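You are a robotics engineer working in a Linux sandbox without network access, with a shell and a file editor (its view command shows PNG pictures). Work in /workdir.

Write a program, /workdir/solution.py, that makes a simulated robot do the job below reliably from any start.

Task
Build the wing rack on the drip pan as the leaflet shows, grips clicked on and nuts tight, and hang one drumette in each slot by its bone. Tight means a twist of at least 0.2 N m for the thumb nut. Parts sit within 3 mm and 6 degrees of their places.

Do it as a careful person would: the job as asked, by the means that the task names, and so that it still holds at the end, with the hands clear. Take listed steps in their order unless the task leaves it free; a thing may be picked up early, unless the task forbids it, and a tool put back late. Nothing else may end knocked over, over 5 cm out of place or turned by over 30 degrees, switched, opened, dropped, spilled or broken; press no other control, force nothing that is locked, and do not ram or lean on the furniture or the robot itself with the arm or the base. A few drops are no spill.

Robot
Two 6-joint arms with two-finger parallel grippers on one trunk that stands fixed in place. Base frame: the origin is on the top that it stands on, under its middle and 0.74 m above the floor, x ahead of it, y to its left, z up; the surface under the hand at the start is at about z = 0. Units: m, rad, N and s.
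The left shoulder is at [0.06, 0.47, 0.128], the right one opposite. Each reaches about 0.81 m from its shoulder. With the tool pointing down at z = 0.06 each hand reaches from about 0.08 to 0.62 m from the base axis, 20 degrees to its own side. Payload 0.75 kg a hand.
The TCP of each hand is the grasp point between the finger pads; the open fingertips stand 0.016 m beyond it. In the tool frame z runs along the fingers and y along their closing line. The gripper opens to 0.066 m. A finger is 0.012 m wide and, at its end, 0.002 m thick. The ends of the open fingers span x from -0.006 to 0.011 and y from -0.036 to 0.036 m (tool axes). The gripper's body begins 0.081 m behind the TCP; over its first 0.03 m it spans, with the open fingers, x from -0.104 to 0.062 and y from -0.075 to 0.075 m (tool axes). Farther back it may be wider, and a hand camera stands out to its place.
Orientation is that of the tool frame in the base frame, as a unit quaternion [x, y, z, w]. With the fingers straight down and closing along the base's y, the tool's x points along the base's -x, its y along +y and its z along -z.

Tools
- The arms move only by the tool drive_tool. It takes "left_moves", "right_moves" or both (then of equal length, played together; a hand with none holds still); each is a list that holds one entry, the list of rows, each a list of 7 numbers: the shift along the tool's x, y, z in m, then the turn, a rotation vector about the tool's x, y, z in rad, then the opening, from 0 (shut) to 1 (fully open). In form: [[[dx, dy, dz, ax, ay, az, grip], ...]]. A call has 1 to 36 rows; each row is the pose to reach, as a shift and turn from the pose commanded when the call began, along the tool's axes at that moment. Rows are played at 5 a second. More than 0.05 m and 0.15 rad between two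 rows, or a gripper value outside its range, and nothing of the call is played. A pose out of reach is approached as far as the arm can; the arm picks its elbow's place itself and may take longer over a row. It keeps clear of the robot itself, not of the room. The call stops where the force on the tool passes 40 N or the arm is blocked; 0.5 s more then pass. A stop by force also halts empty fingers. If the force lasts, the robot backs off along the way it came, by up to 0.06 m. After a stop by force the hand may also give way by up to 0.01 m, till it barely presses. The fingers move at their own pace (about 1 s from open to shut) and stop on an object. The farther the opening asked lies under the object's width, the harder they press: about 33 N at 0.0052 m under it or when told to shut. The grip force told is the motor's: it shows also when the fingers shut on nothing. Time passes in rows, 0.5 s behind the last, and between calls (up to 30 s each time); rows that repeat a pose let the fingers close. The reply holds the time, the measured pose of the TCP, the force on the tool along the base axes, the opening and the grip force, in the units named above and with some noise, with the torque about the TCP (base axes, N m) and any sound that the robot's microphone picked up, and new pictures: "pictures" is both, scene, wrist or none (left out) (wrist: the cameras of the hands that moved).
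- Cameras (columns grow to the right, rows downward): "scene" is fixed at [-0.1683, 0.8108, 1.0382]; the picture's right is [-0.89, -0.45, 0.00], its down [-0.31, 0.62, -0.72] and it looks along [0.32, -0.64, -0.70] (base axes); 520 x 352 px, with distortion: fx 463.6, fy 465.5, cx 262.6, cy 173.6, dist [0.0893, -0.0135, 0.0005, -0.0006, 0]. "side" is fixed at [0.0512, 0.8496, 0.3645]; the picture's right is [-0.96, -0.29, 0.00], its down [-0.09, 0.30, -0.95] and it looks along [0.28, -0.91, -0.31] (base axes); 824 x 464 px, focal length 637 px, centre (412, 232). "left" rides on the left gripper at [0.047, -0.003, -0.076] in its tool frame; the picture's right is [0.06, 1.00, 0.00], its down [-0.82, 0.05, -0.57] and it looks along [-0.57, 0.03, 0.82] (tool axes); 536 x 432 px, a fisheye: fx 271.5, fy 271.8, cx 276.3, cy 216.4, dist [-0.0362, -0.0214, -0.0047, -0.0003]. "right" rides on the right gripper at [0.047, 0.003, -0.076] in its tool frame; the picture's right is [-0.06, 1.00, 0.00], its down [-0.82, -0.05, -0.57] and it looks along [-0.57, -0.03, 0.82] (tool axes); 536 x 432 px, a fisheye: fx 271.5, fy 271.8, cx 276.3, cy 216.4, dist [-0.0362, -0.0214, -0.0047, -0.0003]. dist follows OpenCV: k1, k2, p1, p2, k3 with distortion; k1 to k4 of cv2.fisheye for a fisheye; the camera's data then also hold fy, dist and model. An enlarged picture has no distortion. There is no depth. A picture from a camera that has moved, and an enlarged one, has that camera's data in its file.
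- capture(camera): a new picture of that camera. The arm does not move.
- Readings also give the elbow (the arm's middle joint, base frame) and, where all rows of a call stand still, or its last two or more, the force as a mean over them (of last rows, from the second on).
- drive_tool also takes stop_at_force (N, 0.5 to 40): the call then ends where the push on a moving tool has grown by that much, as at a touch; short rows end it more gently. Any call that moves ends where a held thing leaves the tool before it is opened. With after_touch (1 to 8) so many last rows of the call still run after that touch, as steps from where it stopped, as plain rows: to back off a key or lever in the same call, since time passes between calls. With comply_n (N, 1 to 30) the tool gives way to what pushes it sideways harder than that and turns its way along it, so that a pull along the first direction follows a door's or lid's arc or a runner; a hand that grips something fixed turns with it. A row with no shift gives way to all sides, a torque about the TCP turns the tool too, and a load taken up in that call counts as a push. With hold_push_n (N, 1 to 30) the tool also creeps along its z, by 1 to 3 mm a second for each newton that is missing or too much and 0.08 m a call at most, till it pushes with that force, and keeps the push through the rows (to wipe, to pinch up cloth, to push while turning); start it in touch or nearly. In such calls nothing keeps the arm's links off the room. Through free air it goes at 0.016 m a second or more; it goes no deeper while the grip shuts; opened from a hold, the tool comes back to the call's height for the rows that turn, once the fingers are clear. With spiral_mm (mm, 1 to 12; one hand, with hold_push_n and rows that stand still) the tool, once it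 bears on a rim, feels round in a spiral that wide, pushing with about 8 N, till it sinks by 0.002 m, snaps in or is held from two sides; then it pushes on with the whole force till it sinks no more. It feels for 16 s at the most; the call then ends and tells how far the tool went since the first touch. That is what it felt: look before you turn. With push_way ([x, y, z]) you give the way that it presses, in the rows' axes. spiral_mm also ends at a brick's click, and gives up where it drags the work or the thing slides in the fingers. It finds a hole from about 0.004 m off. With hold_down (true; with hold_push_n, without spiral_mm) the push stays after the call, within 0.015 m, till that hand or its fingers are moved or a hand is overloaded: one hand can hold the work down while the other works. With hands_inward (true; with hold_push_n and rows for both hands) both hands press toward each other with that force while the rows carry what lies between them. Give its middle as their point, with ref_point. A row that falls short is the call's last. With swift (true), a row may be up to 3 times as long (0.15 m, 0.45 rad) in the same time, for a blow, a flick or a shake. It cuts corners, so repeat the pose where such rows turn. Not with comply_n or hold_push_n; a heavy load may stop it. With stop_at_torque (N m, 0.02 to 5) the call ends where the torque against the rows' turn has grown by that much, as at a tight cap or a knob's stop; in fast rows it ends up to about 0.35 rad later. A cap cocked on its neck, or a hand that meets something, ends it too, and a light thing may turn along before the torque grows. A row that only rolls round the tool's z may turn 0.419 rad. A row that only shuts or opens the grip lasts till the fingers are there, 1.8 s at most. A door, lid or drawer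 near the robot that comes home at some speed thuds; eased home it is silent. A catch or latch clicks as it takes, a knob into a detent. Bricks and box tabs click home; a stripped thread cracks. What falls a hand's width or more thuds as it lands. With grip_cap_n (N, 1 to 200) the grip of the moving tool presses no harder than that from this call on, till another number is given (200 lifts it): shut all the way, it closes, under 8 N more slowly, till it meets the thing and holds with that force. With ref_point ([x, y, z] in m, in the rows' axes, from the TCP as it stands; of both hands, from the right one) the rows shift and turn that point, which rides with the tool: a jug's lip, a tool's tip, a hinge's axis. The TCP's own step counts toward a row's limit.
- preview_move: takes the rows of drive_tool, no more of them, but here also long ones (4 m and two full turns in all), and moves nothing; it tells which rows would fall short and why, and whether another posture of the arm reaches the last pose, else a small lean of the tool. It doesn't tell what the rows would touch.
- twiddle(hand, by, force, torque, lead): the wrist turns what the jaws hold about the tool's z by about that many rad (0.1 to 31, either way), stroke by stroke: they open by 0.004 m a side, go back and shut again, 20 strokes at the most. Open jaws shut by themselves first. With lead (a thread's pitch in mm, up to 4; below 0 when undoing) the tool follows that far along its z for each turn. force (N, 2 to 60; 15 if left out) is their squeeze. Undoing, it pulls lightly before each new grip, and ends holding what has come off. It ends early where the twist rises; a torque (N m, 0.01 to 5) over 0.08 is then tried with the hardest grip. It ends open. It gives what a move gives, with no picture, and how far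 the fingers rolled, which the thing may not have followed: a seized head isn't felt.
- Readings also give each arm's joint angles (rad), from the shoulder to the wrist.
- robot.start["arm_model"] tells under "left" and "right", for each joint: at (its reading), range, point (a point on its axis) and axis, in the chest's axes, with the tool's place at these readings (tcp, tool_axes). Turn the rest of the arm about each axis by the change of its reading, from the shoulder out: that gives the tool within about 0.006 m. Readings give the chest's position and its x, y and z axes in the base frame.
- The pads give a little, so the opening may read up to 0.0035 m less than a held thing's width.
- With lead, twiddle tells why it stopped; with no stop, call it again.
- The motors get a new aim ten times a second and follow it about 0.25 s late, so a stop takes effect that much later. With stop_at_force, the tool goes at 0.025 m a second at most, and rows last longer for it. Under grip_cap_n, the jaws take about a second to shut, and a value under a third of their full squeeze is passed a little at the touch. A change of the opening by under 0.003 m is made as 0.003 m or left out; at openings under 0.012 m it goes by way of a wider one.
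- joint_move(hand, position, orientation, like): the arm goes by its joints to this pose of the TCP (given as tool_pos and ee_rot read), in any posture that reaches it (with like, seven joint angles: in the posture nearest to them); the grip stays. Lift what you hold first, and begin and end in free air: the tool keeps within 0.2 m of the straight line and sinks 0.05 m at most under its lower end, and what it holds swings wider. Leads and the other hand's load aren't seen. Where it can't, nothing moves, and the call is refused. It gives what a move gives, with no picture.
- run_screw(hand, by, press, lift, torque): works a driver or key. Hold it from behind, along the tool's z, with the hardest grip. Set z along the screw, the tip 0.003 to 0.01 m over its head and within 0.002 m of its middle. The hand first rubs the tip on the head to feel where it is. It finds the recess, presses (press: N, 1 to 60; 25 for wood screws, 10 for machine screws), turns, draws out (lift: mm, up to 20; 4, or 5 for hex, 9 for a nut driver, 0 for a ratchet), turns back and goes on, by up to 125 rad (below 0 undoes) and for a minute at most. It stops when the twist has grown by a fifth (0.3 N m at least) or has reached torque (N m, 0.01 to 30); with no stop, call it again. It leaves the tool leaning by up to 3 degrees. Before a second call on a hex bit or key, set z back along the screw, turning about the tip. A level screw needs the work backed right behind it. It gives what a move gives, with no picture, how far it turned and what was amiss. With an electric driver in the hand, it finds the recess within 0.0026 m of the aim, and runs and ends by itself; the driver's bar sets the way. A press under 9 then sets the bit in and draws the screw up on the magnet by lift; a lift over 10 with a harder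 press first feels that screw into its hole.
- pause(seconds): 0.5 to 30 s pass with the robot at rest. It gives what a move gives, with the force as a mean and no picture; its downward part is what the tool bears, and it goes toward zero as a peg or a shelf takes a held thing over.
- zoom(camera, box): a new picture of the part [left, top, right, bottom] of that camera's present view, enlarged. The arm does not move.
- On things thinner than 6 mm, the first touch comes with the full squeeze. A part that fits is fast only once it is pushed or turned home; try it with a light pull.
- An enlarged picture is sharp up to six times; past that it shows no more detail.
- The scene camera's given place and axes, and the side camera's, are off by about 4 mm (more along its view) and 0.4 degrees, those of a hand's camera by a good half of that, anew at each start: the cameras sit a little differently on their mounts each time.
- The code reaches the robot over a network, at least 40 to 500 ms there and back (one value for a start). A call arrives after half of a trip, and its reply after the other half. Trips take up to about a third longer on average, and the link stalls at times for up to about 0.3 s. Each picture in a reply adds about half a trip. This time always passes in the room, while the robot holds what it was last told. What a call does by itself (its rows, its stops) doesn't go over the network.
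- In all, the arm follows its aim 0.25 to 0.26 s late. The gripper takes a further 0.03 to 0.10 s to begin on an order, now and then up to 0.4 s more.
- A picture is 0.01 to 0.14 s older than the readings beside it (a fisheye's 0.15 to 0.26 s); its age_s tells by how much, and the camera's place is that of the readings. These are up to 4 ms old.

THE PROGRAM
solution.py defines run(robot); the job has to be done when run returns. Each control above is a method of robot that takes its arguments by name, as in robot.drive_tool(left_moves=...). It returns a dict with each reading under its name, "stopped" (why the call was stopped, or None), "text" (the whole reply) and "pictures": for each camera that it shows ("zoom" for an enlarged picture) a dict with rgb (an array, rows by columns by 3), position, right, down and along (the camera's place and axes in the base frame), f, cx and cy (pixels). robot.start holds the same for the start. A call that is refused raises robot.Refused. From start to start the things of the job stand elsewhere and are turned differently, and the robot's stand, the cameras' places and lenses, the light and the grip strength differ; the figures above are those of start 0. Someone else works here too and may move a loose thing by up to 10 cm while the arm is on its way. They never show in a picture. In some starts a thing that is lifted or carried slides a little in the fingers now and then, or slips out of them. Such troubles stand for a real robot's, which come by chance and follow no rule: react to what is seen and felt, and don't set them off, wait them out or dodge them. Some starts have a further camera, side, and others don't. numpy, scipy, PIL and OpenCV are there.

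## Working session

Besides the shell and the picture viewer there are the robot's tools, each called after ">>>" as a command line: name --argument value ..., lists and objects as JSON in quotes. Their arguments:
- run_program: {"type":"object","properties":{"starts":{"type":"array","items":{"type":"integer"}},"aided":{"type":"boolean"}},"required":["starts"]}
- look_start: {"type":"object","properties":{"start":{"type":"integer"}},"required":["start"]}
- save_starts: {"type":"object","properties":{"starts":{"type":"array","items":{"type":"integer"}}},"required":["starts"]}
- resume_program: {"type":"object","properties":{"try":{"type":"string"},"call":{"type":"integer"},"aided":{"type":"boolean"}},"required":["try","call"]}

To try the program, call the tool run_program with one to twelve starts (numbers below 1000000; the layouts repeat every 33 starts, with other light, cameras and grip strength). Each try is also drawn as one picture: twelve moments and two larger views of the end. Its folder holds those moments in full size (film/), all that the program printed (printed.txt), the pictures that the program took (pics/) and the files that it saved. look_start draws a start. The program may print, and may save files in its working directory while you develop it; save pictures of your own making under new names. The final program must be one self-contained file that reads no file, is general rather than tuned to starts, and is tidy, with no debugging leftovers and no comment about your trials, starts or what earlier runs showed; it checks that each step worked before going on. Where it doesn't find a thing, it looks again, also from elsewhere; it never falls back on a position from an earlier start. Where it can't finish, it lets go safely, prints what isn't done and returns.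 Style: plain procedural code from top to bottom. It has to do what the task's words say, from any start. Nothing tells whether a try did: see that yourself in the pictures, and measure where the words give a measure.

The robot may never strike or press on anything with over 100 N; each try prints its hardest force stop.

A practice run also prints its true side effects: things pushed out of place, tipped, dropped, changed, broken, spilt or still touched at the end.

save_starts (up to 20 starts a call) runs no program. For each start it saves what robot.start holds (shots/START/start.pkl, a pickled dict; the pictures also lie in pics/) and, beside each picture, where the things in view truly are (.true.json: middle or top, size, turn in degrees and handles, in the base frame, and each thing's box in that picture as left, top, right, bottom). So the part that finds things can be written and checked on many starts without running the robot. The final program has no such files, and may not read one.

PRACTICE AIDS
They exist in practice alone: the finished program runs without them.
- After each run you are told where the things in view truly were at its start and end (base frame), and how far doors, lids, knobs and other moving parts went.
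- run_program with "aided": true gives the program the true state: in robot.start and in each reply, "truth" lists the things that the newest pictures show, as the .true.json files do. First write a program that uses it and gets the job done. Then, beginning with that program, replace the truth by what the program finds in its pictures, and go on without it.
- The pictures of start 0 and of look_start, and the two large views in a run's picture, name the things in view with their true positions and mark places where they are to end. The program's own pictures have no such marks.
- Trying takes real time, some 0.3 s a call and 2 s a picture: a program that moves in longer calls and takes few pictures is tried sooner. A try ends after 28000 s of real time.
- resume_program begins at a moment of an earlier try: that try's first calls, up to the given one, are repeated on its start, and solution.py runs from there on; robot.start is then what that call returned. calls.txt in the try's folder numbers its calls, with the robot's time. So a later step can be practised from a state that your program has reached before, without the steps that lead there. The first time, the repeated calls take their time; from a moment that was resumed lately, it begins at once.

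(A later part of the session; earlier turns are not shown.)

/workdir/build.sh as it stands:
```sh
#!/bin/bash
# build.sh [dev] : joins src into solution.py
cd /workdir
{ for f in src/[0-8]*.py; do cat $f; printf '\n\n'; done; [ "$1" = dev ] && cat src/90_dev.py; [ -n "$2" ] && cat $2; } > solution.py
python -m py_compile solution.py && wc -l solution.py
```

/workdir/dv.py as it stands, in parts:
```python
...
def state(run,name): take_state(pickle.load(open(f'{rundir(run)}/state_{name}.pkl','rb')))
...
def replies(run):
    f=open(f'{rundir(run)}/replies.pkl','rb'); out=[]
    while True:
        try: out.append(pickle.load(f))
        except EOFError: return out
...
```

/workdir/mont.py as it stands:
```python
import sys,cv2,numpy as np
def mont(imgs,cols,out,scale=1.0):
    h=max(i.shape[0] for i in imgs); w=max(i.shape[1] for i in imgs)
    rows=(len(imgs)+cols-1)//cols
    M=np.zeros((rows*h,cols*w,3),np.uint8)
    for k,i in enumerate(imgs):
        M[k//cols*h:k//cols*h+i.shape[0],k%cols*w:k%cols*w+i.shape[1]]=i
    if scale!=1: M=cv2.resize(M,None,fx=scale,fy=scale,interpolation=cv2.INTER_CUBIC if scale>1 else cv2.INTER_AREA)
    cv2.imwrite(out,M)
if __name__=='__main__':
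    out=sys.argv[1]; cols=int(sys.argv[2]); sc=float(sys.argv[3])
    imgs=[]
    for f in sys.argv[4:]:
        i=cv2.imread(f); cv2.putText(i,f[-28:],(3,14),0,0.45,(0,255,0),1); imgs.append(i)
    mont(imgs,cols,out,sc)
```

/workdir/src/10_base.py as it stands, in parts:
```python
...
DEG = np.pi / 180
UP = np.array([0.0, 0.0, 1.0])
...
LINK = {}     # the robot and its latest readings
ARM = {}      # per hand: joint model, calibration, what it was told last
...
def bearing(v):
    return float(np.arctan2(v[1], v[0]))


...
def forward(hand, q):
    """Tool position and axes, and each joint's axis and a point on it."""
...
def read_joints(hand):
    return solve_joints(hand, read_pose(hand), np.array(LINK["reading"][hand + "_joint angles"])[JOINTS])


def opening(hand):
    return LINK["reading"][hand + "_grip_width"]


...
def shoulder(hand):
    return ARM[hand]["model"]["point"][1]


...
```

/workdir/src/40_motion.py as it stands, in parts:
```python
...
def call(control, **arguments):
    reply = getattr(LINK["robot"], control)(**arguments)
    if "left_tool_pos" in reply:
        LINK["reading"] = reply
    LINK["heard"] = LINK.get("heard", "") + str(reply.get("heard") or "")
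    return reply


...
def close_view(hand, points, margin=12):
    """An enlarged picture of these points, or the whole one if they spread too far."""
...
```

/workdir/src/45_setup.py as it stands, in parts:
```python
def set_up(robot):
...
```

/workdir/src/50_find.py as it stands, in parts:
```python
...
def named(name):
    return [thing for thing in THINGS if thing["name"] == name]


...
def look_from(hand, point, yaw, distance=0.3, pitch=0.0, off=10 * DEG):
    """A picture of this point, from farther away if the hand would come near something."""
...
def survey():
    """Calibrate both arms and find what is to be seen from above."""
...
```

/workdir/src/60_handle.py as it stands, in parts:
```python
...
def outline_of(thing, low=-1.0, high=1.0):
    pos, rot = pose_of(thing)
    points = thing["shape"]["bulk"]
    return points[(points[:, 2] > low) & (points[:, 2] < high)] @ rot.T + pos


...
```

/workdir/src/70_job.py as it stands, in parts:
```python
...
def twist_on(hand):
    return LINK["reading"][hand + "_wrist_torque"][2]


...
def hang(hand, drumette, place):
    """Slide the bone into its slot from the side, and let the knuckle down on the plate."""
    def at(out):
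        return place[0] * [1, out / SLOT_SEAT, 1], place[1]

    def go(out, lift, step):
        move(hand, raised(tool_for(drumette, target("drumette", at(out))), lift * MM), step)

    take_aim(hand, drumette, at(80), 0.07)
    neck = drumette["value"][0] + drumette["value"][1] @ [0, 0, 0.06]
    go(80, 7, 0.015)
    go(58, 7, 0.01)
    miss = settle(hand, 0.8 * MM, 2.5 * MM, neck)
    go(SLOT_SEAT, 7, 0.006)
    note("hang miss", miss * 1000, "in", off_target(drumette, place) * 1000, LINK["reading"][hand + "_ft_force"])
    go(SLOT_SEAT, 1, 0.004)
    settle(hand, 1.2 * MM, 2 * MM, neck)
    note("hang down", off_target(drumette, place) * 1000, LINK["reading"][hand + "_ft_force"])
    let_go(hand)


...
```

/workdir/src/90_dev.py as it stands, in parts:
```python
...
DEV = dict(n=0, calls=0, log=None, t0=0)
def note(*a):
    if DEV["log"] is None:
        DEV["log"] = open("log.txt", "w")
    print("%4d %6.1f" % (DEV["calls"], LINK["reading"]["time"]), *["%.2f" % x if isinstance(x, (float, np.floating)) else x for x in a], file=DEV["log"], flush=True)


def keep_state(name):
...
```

```bash
cd /workdir && cat > st2.py <<'E'
from dv import *
run,hand,a,b=sys.argv[1],sys.argv[2],int(sys.argv[3]),int(sys.argv[4]); stp=int(sys.argv[5]) if len(sys.argv)>5 else 1
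state(run,'end'); off=ARM[hand]['offsets']['value']
for n,c,ar,r,A in replies(run):
    if a<=n<=b and 'left_tool_pos' in r and n%stp==0:
        LINK['reading']=r; q=read_joints(hand); W=A[hand]; m=ar.get(hand+'_moves',[[[0]*7]])[0]
        pos,rot,axes,points=forward(hand,q+off)
        print(n,c[:5],len(m),'rz %.2f g %.2f'%(m[-1][5],m[-1][6]),'q6 %.2f aim %.2f'%(q[5],W['joints'][5]),'pos',(pos*1000).round(1),'F',r[hand+'_ft_force'],'Tz',r[hand+'_wrist_torque'][2],'w %.1f'%(r[hand+'_grip_width']*1000))
E
python st2.py 031_start39 left 428 504 | sed -e 's/  */ /g' -e 's/\[ /[/g' | head -80
```

```text
428 drive 5 rz 0.00 g 0.00 q6 0.92 aim 0.92 pos [381.8 42.9 146.9] F [2.7, -4.5, 0.3] Tz -0.06 w 24.5
429 drive 1 rz 0.00 g 0.00 q6 0.92 aim 0.92 pos [382.1 42.8 141.9] F [4.8, -5.3, -0.5] Tz -0.02 w 24.5
430 drive 2 rz 0.00 g 0.00 q6 0.92 aim 0.92 pos [382.1 42.8 141.7] F [4.5, -4.7, 4.0] Tz -0.04 w 24.5
431 drive 2 rz -0.00 g 0.00 q6 0.92 aim 0.92 pos [381.4 43.5 142.7] F [2.1, -2.2, -0.5] Tz 0.02 w 24.5
432 drive 5 rz 1.40 g 0.00 q6 -0.47 aim 0.92 pos [381. 43.7 144. ] F [-0.1, 1.6, -1.7] Tz 0.08 w 25.1
433 drive 8 rz -2.80 g 0.57 q6 2.31 aim 2.32 pos [381.2 43.2 143.7] F [2.4, -4.5, 1.0] Tz -0.05 w 37.0
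434 drive 21 rz 2.83 g 0.57 q6 -0.51 aim -0.48 pos [380.9 42.9 144.5] F [0.7, -3.0, 0.8] Tz 0.01 w 37.0
435 drive 8 rz 2.80 g 0.00 q6 -3.03 aim -0.48 pos [381. 43.4 144. ] F [0.7, -2.2, 0.0] Tz 0.19 w 25.3
436 drive 8 rz -2.80 g 0.57 q6 -0.27 aim 2.32 pos [380.4 42.1 144.5] F [1.8, -1.6, -0.7] Tz -0.04 w 37.2
437 drive 2 rz -0.01 g 0.57 q6 -0.27 aim -0.48 pos [380.1 43.1 142.6] F [2.7, -5.3, 1.0] Tz -0.02 w 37.2
438 drive 2 rz -0.00 g 0.57 q6 -0.26 aim -0.48 pos [381.5 44.6 142.7] F [1.0, -2.0, -0.2] Tz -0.01 w 37.2
439 drive 2 rz 0.00 g 0.57 q6 -0.26 aim -0.48 pos [382.2 43.3 142.3] F [3.4, -5.6, 1.0] Tz -0.04 w 37.2
440 drive 8 rz 2.80 g 0.00 q6 -3.03 aim -0.48 pos [382.3 44.3 142.4] F [0.8, -3.5, -0.4] Tz 0.1 w 25.5
441 drive 8 rz -2.80 g 0.57 q6 -0.27 aim 2.32 pos [381.8 45.3 143.9] F [0.6, 1.4, -1.4] Tz -0.06 w 37.4
442 drive 2 rz 0.00 g 0.57 q6 -0.26 aim -0.48 pos [383. 42.2 143.3] F [-3.7, 5.5, -1.2] Tz -0.01 w 37.4
443 drive 2 rz 0.00 g 0.57 q6 -0.26 aim -0.48 pos [383. 42.4 143.3] F [-2.6, 5.2, -0.7] Tz -0.03 w 37.4
444 drive 2 rz 0.00 g 0.57 q6 -0.26 aim -0.48 pos [383.2 42.3 143.3] F [-2.8, 5.0, -1.9] Tz 0.02 w 37.4
445 drive 8 rz 2.80 g 0.00 q6 -3.03 aim -0.48 pos [382.6 42. 142.4] F [-2.7, 2.0, 0.8] Tz 0.14 w 25.8
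446 drive 8 rz -2.80 g 0.57 q6 -0.27 aim 2.32 pos [384. 40.8 143.6] F [1.8, -1.5, 0.2] Tz -0.03 w 37.8
447 drive 2 rz 0.00 g 0.57 q6 -0.27 aim -0.48 pos [383.1 41.9 143.4] F [0.8, -2.3, 0.3] Tz -0.04 w 37.8
448 drive 2 rz 0.01 g 0.57 q6 -0.26 aim -0.48 pos [381.9 43.2 142.7] F [-3.7, 4.5, -2.4] Tz -0.05 w 37.8
449 drive 2 rz -0.00 g 0.57 q6 -0.26 aim -0.48 pos [382. 43. 143.2] F [-4.0, 4.9, -0.9] Tz -0.05 w 37.8
450 drive 8 rz 2.80 g 0.00 q6 -3.03 aim -0.48 pos [382.8 41.8 143.3] F [0.9, -0.8, 2.6] Tz 0.08 w 25.5
451 drive 8 rz -2.80 g 0.57 q6 -0.27 aim 2.32 pos [382.8 41.3 141.6] F [1.9, -1.9, 1.5] Tz -0.05 w 37.4
452 drive 2 rz -0.00 g 0.57 q6 -0.26 aim -0.48 pos [382.3 41.8 140.2] F [2.5, -2.9, 1.1] Tz -0.03 w 37.4
453 drive 2 rz -0.00 g 0.57 q6 -0.26 aim -0.48 pos [382.2 41.8 140.2] F [1.2, -2.4, -0.2] Tz -0.02 w 37.4
454 drive 2 rz -0.00 g 0.57 q6 -0.26 aim -0.48 pos [382.2 42.6 140.2] F [0.3, 0.4, -0.6] Tz -0.03 w 37.4
455 drive 8 rz 2.80 g 0.00 q6 -3.03 aim -0.48 pos [382.4 43.4 140.9] F [-3.5, 3.8, -0.6] Tz 0.17 w 25.3
456 drive 8 rz -2.80 g 0.57 q6 -0.27 aim 2.32 pos [382.3 42.5 141.4] F [-0.2, -0.8, 0.9] Tz -0.02 w 37.2
457 drive 2 rz -0.00 g 0.57 q6 -0.27 aim -0.48 pos [382.2 42.6 141.4] F [0.2, 0.1, 0.1] Tz -0.02 w 37.2
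458 drive 2 rz -0.00 g 0.57 q6 -0.27 aim -0.48 pos [382.2 42.6 141.4] F [0.4, -0.3, -0.2] Tz -0.05 w 37.2
459 drive 2 rz -0.00 g 0.57 q6 -0.27 aim -0.48 pos [382.1 42.7 141.4] F [1.0, -0.4, -0.6] Tz -0.03 w 37.2
460 drive 8 rz 2.80 g 0.00 q6 -3.03 aim -0.48 pos [382.3 43.3 141.1] F [-1.4, 1.2, 0.2] Tz 0.14 w 25.6
461 drive 8 rz -2.80 g 0.57 q6 -0.27 aim 2.32 pos [381.6 43.1 141.3] F [-1.0, 1.8, -0.1] Tz 0.01 w 37.6
462 drive 2 rz -0.00 g 0.57 q6 -0.27 aim -0.48 pos [381.4 43.2 141.4] F [-1.6, 3.5, -0.8] Tz -0.05 w 37.6
463 drive 2 rz -0.00 g 0.57 q6 -0.27 aim -0.48 pos [381.4 43.2 141.4] F [-0.4, 0.6, -0.1] Tz -0.03 w 37.6
464 drive 2 rz -0.00 g 0.57 q6 -0.26 aim -0.48 pos [383.3 42.8 140.9] F [2.4, -2.2, 0.8] Tz -0.03 w 37.6
465 drive 8 rz 2.80 g 0.00 q6 -3.03 aim -0.48 pos [382.1 43.5 139.4] F [-3.0, 3.7, 0.0] Tz 0.14 w 25.8
466 drive 8 rz -2.80 g 0.57 q6 -0.28 aim 2.32 pos [382.2 43.1 142.3] F [-1.1, 3.3, -0.7] Tz 0.01 w 37.8
467 drive 2 rz 0.00 g 0.57 q6 -0.26 aim -0.48 pos [382.3 43.8 141.6] F [3.7, -5.4, 0.1] Tz -0.05 w 37.8
468 drive 2 rz 0.00 g 0.57 q6 -0.26 aim -0.48 pos [382.2 43.8 141.7] F [2.8, -3.2, 0.4] Tz -0.03 w 37.8
469 drive 2 rz 0.00 g 0.57 q6 -0.26 aim -0.48 pos [382.1 43.8 141.9] F [2.0, -3.1, -0.4] Tz -0.05 w 37.8
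470 drive 8 rz 2.80 g 0.00 q6 -3.03 aim -0.48 pos [381.9 43.9 141.7] F [0.5, 0.0, -0.1] Tz 0.15 w 25.1
471 drive 8 rz -2.80 g 0.57 q6 -0.27 aim 2.32 pos [381.1 43.9 143.1] F [0.8, -1.4, -1.3] Tz -0.09 w 37.0
472 drive 2 rz -0.00 g 0.57 q6 -0.26 aim -0.48 pos [382.5 42.9 144.1] F [1.7, -1.4, 0.9] Tz -0.02 w 37.0
473 drive 2 rz 0.00 g 0.57 q6 -0.26 aim -0.48 pos [382.6 42.9 144.2] F [1.8, -2.4, 1.0] Tz -0.05 w 37.0
474 drive 2 rz 0.00 g 0.57 q6 -0.26 aim -0.48 pos [381.7 43.3 144.5] F [0.4, -0.1, -0.9] Tz 0.03 w 37.0
475 drive 8 rz 2.80 g 0.00 q6 -3.03 aim -0.48 pos [382.1 42.7 144.3] F [1.4, -1.4, 0.1] Tz 0.15 w 25.3
476 drive 8 rz -2.80 g 0.57 q6 -0.27 aim 2.32 pos [381.1 43.5 143.6] F [-0.7, -0.5, 0.0] Tz -0.01 w 37.2
477 drive 2 rz -0.00 g 0.57 q6 -0.27 aim -0.48 pos [380.9 43.7 143.8] F [-1.5, 1.8, -0.9] Tz -0.05 w 37.2
478 drive 2 rz -0.00 g 0.57 q6 -0.26 aim -0.48 pos [382.2 42.9 144.2] F [2.0, -1.8, 0.0] Tz -0.05 w 37.2
479 drive 2 rz 0.00 g 0.57 q6 -0.26 aim -0.48 pos [382.2 42.8 144.3] F [1.0, -0.7, -0.7] Tz -0.03 w 37.2
480 drive 8 rz 2.80 g 0.00 q6 -3.03 aim -0.48 pos [381.2 43.3 143.8] F [-0.4, 1.0, 0.2] Tz 0.17 w 25.8
481 drive 1 rz 0.00 g 0.68 q6 -3.03 aim 2.32 pos [381.2 43.3 144. ] F [0.1, 0.0, -1.1] Tz 0.19 w 44.8
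482 drive 22 rz 2.08 g 0.68 q6 -3.03 aim 0.92 pos [381.2 43.2 144.1] F [-0.9, 0.5, -0.8] Tz 0.2 w 44.8
483 drive 4 rz -0.03 g 0.68 q6 -3.03 aim 0.92 pos [382.8 40.4 142.2] F [3.7, -4.3, 0.9] Tz 0.02 w 44.8
486 drive 5 rz -0.01 g 0.64 q6 -3.02 aim 0.92 pos [383.6 38.7 133.1] F [1.7, -2.1, 1.6] Tz -0.01 w 41.8
487 drive 2 rz -0.03 g 0.64 q6 -3.02 aim 0.92 pos [383.3 39.1 130.6] F [0.8, -0.9, 10.7] Tz -0.04 w 41.6
488 drive 2 rz 0.00 g 0.64 q6 -3.01 aim 0.92 pos [383.3 39.6 130.5] F [-2.3, 3.1, 8.2] Tz 0.03 w 41.6
489 drive 2 rz 0.01 g 0.64 q6 -3.03 aim 0.92 pos [384. 38.7 130.3] F [-4.9, 5.8, 8.6] Tz -0.03 w 41.8
490 drive 2 rz 0.01 g 0.64 q6 -3.03 aim 0.92 pos [385.8 36.2 130.2] F [-7.0, 7.1, 8.2] Tz 0.06 w 42.0
491 drive 2 rz 0.00 g 0.64 q6 -3.03 aim 0.92 pos [385.8 36.1 130.1] F [-6.6, 7.1, 8.4] Tz 0.07 w 42.0
492 drive 2 rz 0.00 g 0.64 q6 -3.03 aim 0.92 pos [385.9 36. 130.1] F [-7.1, 6.7, 9.9] Tz 0.12 w 42.0
493 drive 2 rz 0.00 g 0.64 q6 -3.03 aim 0.92 pos [385.9 36. 130.1] F [-5.6, 5.4, 8.5] Tz 0.08 w 42.0
494 drive 2 rz 0.00 g 0.64 q6 -3.03 aim 0.92 pos [386. 35.9 130.1] F [-5.6, 6.4, 8.5] Tz 0.07 w 42.0
495 drive 4 rz 0.00 g 0.64 q6 -3.03 aim 0.93 pos [388.4 32.9 129.8] F [-4.5, 2.2, 13.3] Tz -0.01 w 42.0
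496 drive 2 rz 0.00 g 0.64 q6 -3.03 aim 0.93 pos [388.4 32.7 129.5] F [-3.9, 2.6, 20.0] Tz 0.02 w 42.0
497 drive 2 rz 0.00 g 0.64 q6 -3.03 aim 0.93 pos [388.4 32.7 129.5] F [-3.6, 2.4, 19.5] Tz 0.01 w 42.0
498 drive 2 rz 0.00 g 0.64 q6 -3.03 aim 0.93 pos [388.5 32.7 129.5] F [-4.4, 2.6, 20.4] Tz -0.02 w 42.0
499 drive 2 rz 0.00 g 0.64 q6 -3.03 aim 0.93 pos [388.5 32.7 129.4] F [-3.8, 3.5, 20.0] Tz 0.03 w 42.0
500 drive 2 rz 0.00 g 0.64 q6 -3.03 aim 0.93 pos [388.5 32.7 129.4] F [-3.5, 3.2, 20.3] Tz 0.03 w 42.0
501 drive 2 rz 0.00 g 0.64 q6 -3.03 aim 0.93 pos [388.6 32.7 129.4] F [-4.5, 2.2, 20.9] Tz 0.02 w 42.0
502 drive 2 rz 0.00 g 0.64 q6 -3.03 aim 0.93 pos [388.6 32.7 129.4] F [-3.6, 2.3, 19.8] Tz 0.02 w 42.0
503 drive 2 rz 0.00 g 0.64 q6 -3.03 aim 0.93 pos [388.6 32.7 129.4] F [-3.7, 2.5, 19.1] Tz 0.02 w 42.0
504 drive 1 rz 0.00 g 0.00 q6 -3.03 aim 0.93 pos [390. 32.1 130.6] F [-4.6, 3.1, 17.3] Tz 0.18 w 19.8
```

```bash
cd /workdir && python st2.py 031_start39 right 282 313 | sed -e 's/  */ /g' -e 's/\[ /[/g' | grep -v "drive 2 " | head -30;  python st2.py 031_start36 right 344 357 | sed -e 's/  */ /g' -e 's/\[ /[/g'; python st2.py 031_start38 right 433 446 | sed -e 's/  */ /g' -e 's/\[ /[/g'
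```

```text
282 drive 5 rz 0.00 g 0.00 q6 1.06 aim 1.06 pos [112.3 63.2 147.2] F [0.9, 6.9, 0.7] Tz 0.02 w 24.5
283 drive 1 rz 0.00 g 0.00 q6 1.06 aim 1.06 pos [112.4 63.6 145.9] F [0.8, 5.7, 1.0] Tz 0.06 w 24.5
286 drive 5 rz 1.40 g 0.00 q6 2.45 aim 1.06 pos [111.8 63.2 145.9] F [1.4, 6.1, 0.7] Tz 0.04 w 25.1
287 drive 8 rz -2.80 g 0.57 q6 -0.32 aim 2.46 pos [110.7 61.8 148.2] F [0.1, 1.7, 0.0] Tz -0.03 w 38.0
290 drive 8 rz 2.80 g 0.00 q6 2.45 aim -0.34 pos [113.4 65.1 144.7] F [1.4, -2.7, 2.4] Tz 0.05 w 25.6
291 drive 8 rz -2.80 g 0.57 q6 -0.32 aim 2.46 pos [112.8 67.2 145.6] F [0.2, 0.5, 0.5] Tz -0.06 w 37.6
293 drive 8 rz 2.80 g 0.00 q6 2.45 aim -0.34 pos [111.7 63.1 143.9] F [-0.3, 0.2, 0.4] Tz 0.03 w 25.8
294 drive 8 rz -2.80 g 0.57 q6 -0.32 aim 2.46 pos [111.7 63.6 145. ] F [1.0, 0.5, 0.1] Tz -0.05 w 37.8
295 drive 8 rz 2.80 g 0.00 q6 2.45 aim -0.34 pos [110.9 63.3 144.6] F [-0.4, 1.9, 1.6] Tz 0.09 w 25.1
296 drive 8 rz -2.80 g 0.57 q6 -0.32 aim 2.46 pos [111.1 62.4 146. ] F [0.2, -1.3, 0.8] Tz -0.01 w 37.0
300 drive 8 rz 2.80 g 0.00 q6 2.46 aim -0.34 pos [114.2 64.2 144.4] F [-0.2, 4.2, 4.5] Tz 0.08 w 25.1
301 drive 8 rz -2.80 g 0.57 q6 -0.32 aim 2.46 pos [114.9 63.1 144.8] F [-0.4, -5.7, -1.6] Tz -0.02 w 37.0
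303 drive 8 rz 2.80 g 0.00 q6 2.45 aim -0.34 pos [114.6 64.5 144.7] F [-0.7, 2.4, 4.1] Tz 0.07 w 25.6
304 drive 8 rz -2.80 g 0.57 q6 -0.33 aim 2.46 pos [115.1 65.4 143.2] F [0.8, 3.4, 0.9] Tz -0.05 w 37.6
310 drive 8 rz 2.80 g 0.00 q6 2.45 aim -0.34 pos [113. 64.1 146.7] F [-0.2, -0.1, 0.9] Tz 0.09 w 25.6
311 drive 8 rz -2.80 g 0.57 q6 -0.33 aim 2.46 pos [113.6 63.8 148.3] F [0.0, 0.2, -1.4] Tz -0.02 w 37.6
312 drive 8 rz 2.80 g 0.00 q6 1.18 aim -0.34 pos [112.3 64.7 149.4] F [1.1, 0.1, 1.6] Tz 0.04 w 13.5
313 drive 1 rz 0.00 g 0.68 q6 1.18 aim 1.18 pos [112.5 64.4 149.4] F [-0.1, 2.2, 1.6] Tz -0.08 w 45.2
344 drive 1 rz 0.00 g 0.00 q6 1.53 aim 1.52 pos [111.8 63.3 135.1] F [2.4, 6.4, 0.6] Tz 0.02 w 25.0
345 drive 3 rz -0.00 g 0.00 q6 1.53 aim 1.52 pos [111.8 63.3 135.1] F [1.4, 4.8, 3.7] Tz 0.0 w 25.0
346 drive 4 rz 0.09 g 0.00 q6 1.61 aim 1.52 pos [110.8 63.3 135.1] F [0.8, 5.5, 1.5] Tz 0.14 w 24.8
347 drive 4 rz 0.09 g 0.00 q6 1.70 aim 1.61 pos [110.1 63.7 134.9] F [1.6, 8.0, 4.3] Tz 0.26 w 24.6
348 drive 4 rz 0.09 g 0.00 q6 1.78 aim 1.70 pos [109.7 63.5 135. ] F [0.9, 3.5, 0.0] Tz 0.31 w 24.6
349 drive 4 rz 0.09 g 0.00 q6 1.87 aim 1.79 pos [109.7 63.9 135.1] F [1.0, 7.0, 5.1] Tz 0.35 w 24.6
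350 drive 4 rz 0.09 g 0.00 q6 1.95 aim 1.88 pos [109.3 63.9 135.1] F [0.8, 0.2, -0.2] Tz 0.44 w 24.6
351 drive 4 rz 0.09 g 0.00 q6 2.05 aim 1.97 pos [108.6 63.8 135. ] F [0.9, 6.1, 1.8] Tz 0.41 w 24.6
352 drive 4 rz 0.09 g 0.00 q6 2.14 aim 2.06 pos [107.5 62.4 135.4] F [0.0, 2.3, 0.5] Tz 0.16 w 24.4
353 drive 4 rz 0.09 g 0.00 q6 2.24 aim 2.15 pos [107.3 63.5 135.4] F [-0.9, 3.1, 0.5] Tz 0.16 w 23.9
354 drive 4 rz 0.09 g 0.00 q6 2.33 aim 2.24 pos [106.8 63.8 135.4] F [-0.6, 3.3, -0.7] Tz 0.32 w 23.7
355 drive 4 rz 0.09 g 0.00 q6 2.41 aim 2.33 pos [106.4 64.6 135.5] F [0.9, 6.8, 1.8] Tz 0.3 w 23.3
356 drive 3 rz 0.00 g 0.00 q6 2.42 aim 2.42 pos [106. 63. 135.5] F [-1.0, 2.1, -0.2] Tz 0.18 w 23.3
357 drive 1 rz 0.00 g 0.68 q6 2.42 aim 2.42 pos [106.4 62.4 135.7] F [0.5, 3.4, -0.3] Tz 0.06 w 45.4
433 drive 1 rz 0.00 g 0.00 q6 1.51 aim 1.51 pos [106.9 78.6 136.5] F [1.7, 6.1, -1.0] Tz 0.03 w 25.2
434 drive 3 rz 0.00 g 0.00 q6 1.51 aim 1.51 pos [106.9 78.3 136.4] F [1.7, 3.8, 0.6] Tz 0.07 w 25.2
435 drive 4 rz 0.09 g 0.00 q6 1.59 aim 1.51 pos [105.7 77.7 136.5] F [0.5, 3.3, 1.8] Tz 0.27 w 25.2
436 drive 4 rz 0.09 g 0.00 q6 1.69 aim 1.60 pos [105.3 77.6 136.5] F [0.7, 3.9, 1.6] Tz 0.22 w 25.2
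437 drive 4 rz 0.09 g 0.00 q6 1.78 aim 1.69 pos [105. 77.4 136.4] F [0.1, 6.8, 4.7] Tz 0.11 w 24.6
438 drive 4 rz 0.09 g 0.00 q6 1.86 aim 1.78 pos [104.9 76.8 137. ] F [0.2, 0.1, 0.0] Tz 0.31 w 24.6
439 drive 4 rz 0.09 g 0.00 q6 1.95 aim 1.87 pos [104.6 76.9 137. ] F [-0.5, -4.0, 0.1] Tz 0.28 w 24.6
440 drive 4 rz 0.09 g 0.00 q6 2.04 aim 1.96 pos [104.3 77.1 136.9] F [0.6, 0.6, 0.1] Tz 0.41 w 24.6
441 drive 4 rz 0.09 g 0.00 q6 2.13 aim 2.05 pos [103.5 77.8 136.9] F [-0.2, 3.1, 0.1] Tz 0.35 w 24.9
442 drive 4 rz 0.09 g 0.00 q6 2.23 aim 2.14 pos [102.8 77.8 136.9] F [-0.2, 4.2, 1.0] Tz 0.11 w 24.9
443 drive 4 rz 0.09 g 0.00 q6 2.31 aim 2.23 pos [102.8 78.9 137. ] F [0.2, 4.0, 0.3] Tz 0.15 w 24.4
444 drive 4 rz 0.09 g 0.00 q6 2.40 aim 2.32 pos [102.3 78.7 137.1] F [-0.3, 5.8, 1.6] Tz 0.26 w 24.1
445 drive 3 rz -0.00 g 0.00 q6 2.41 aim 2.41 pos [101.9 78. 137. ] F [0.4, 3.6, 0.4] Tz 0.19 w 24.1
446 drive 1 rz 0.00 g 0.68 q6 2.42 aim 2.41 pos [102.5 77. 140.6] F [-0.9, -3.8, -1.5] Tz 0.05 w 45.2
```

```bash
cd /workdir && ls shots/4 shots/4/pics 2>/dev/null; python - <<'E'
import pickle,cv2,numpy as np
from mont import mont
out=[]
for k in range(33):
    s=pickle.load(open(f'shots/{k}/start.pkl','rb'))
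    best=None
    for cam in ('right',):
        I=s['pictures'][cam]['rgb']; L=np.log(I.astype(float)+8); red=L[...,0]-L[...,1]; blue=L[...,2]-L[...,1]
        m=((red>0.95)&(red+blue>0.6)&(I[...,0]>45)).astype(np.uint8)
        m=cv2.morphologyEx(m,cv2.MORPH_OPEN,np.ones((3,3),np.uint8))
        n,lab,st,cen=cv2.connectedComponentsWithStats(m)
        idx=[i for i in np.argsort(-st[:,4]) if i>0 and st[i,4]>60][:2]
        tiles=[]
        for i in idx:
            c=cen[i]; t=cv2.getRectSubPix(I,(80,80),(float(c[0]),float(c[1]))); tiles.append(cv2.resize(t[...,::-1],(160,160),interpolation=cv2.INTER_CUBIC))
        while len(tiles)<2: tiles.append(np.zeros((160,160,3),np.uint8))
    T=np.ascontiguousarray(np.hstack(tiles)); cv2.putText(T,str(k),(3,16),0,0.6,(255,255,0),2); out.append(T)
mont(out,5,'v/b.png',1.0)
E
```

```text
shots/4:
pics
start.pkl

shots/4/pics:
000_left.json
000_left.png
000_left.true.json
000_right.json
000_right.png
000_right.true.json
000_scene.json
000_scene.png
000_scene.true.json
000_side.json
000_side.png
000_side.true.json
```

View /workdir/v/b.png

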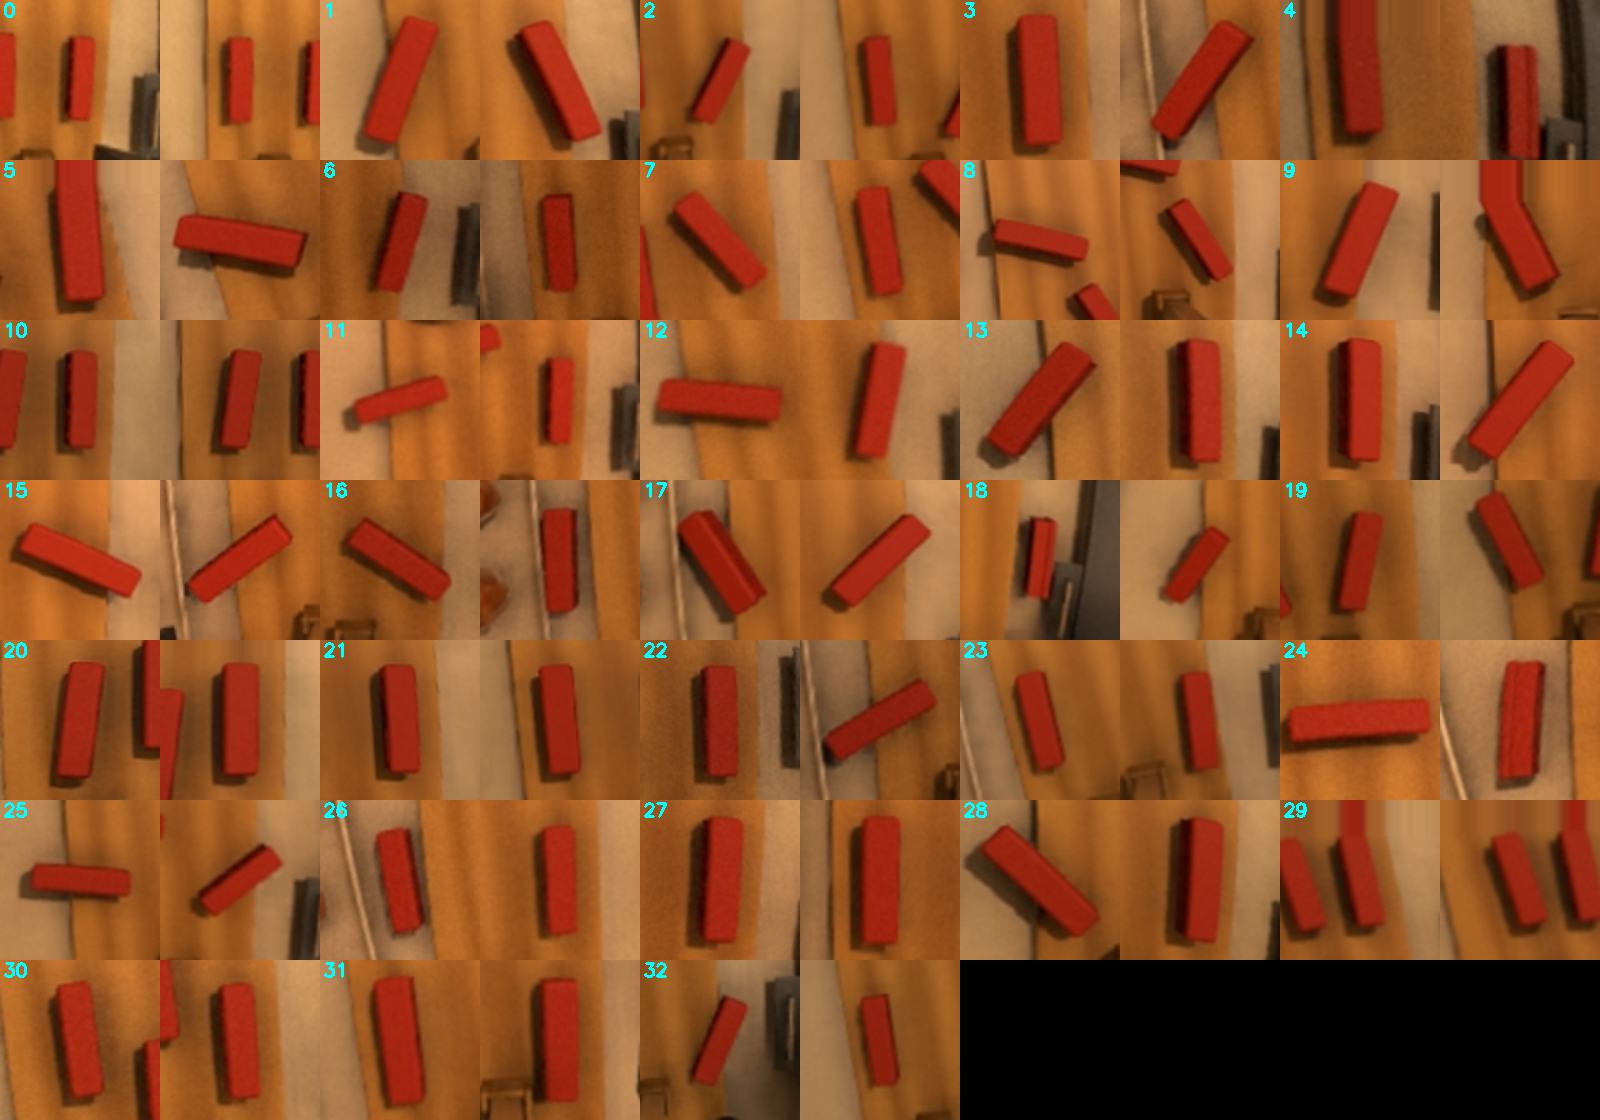

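```bash
cd /workdir && cat > x.py <<'E'
def _run(robot):
    set_up(robot)
    survey()
    keep_state("surveyed")
    for thing in named("grip") + named("nut"):
        pos = thing["value"][0] + 0.01 * UP
        yaw = bearing(pos - shoulder("right"))
        for swing in (0, 1.2):
            look_from("right", pos, yaw + swing, 0.15, 10 * DEG, 20 * DEG)
            close_view("right", outline_of(thing), 25)
            note("close", thing["name"], DEV["n"])
E
./build.sh dev x.py
```

```text
1984 solution.py
```

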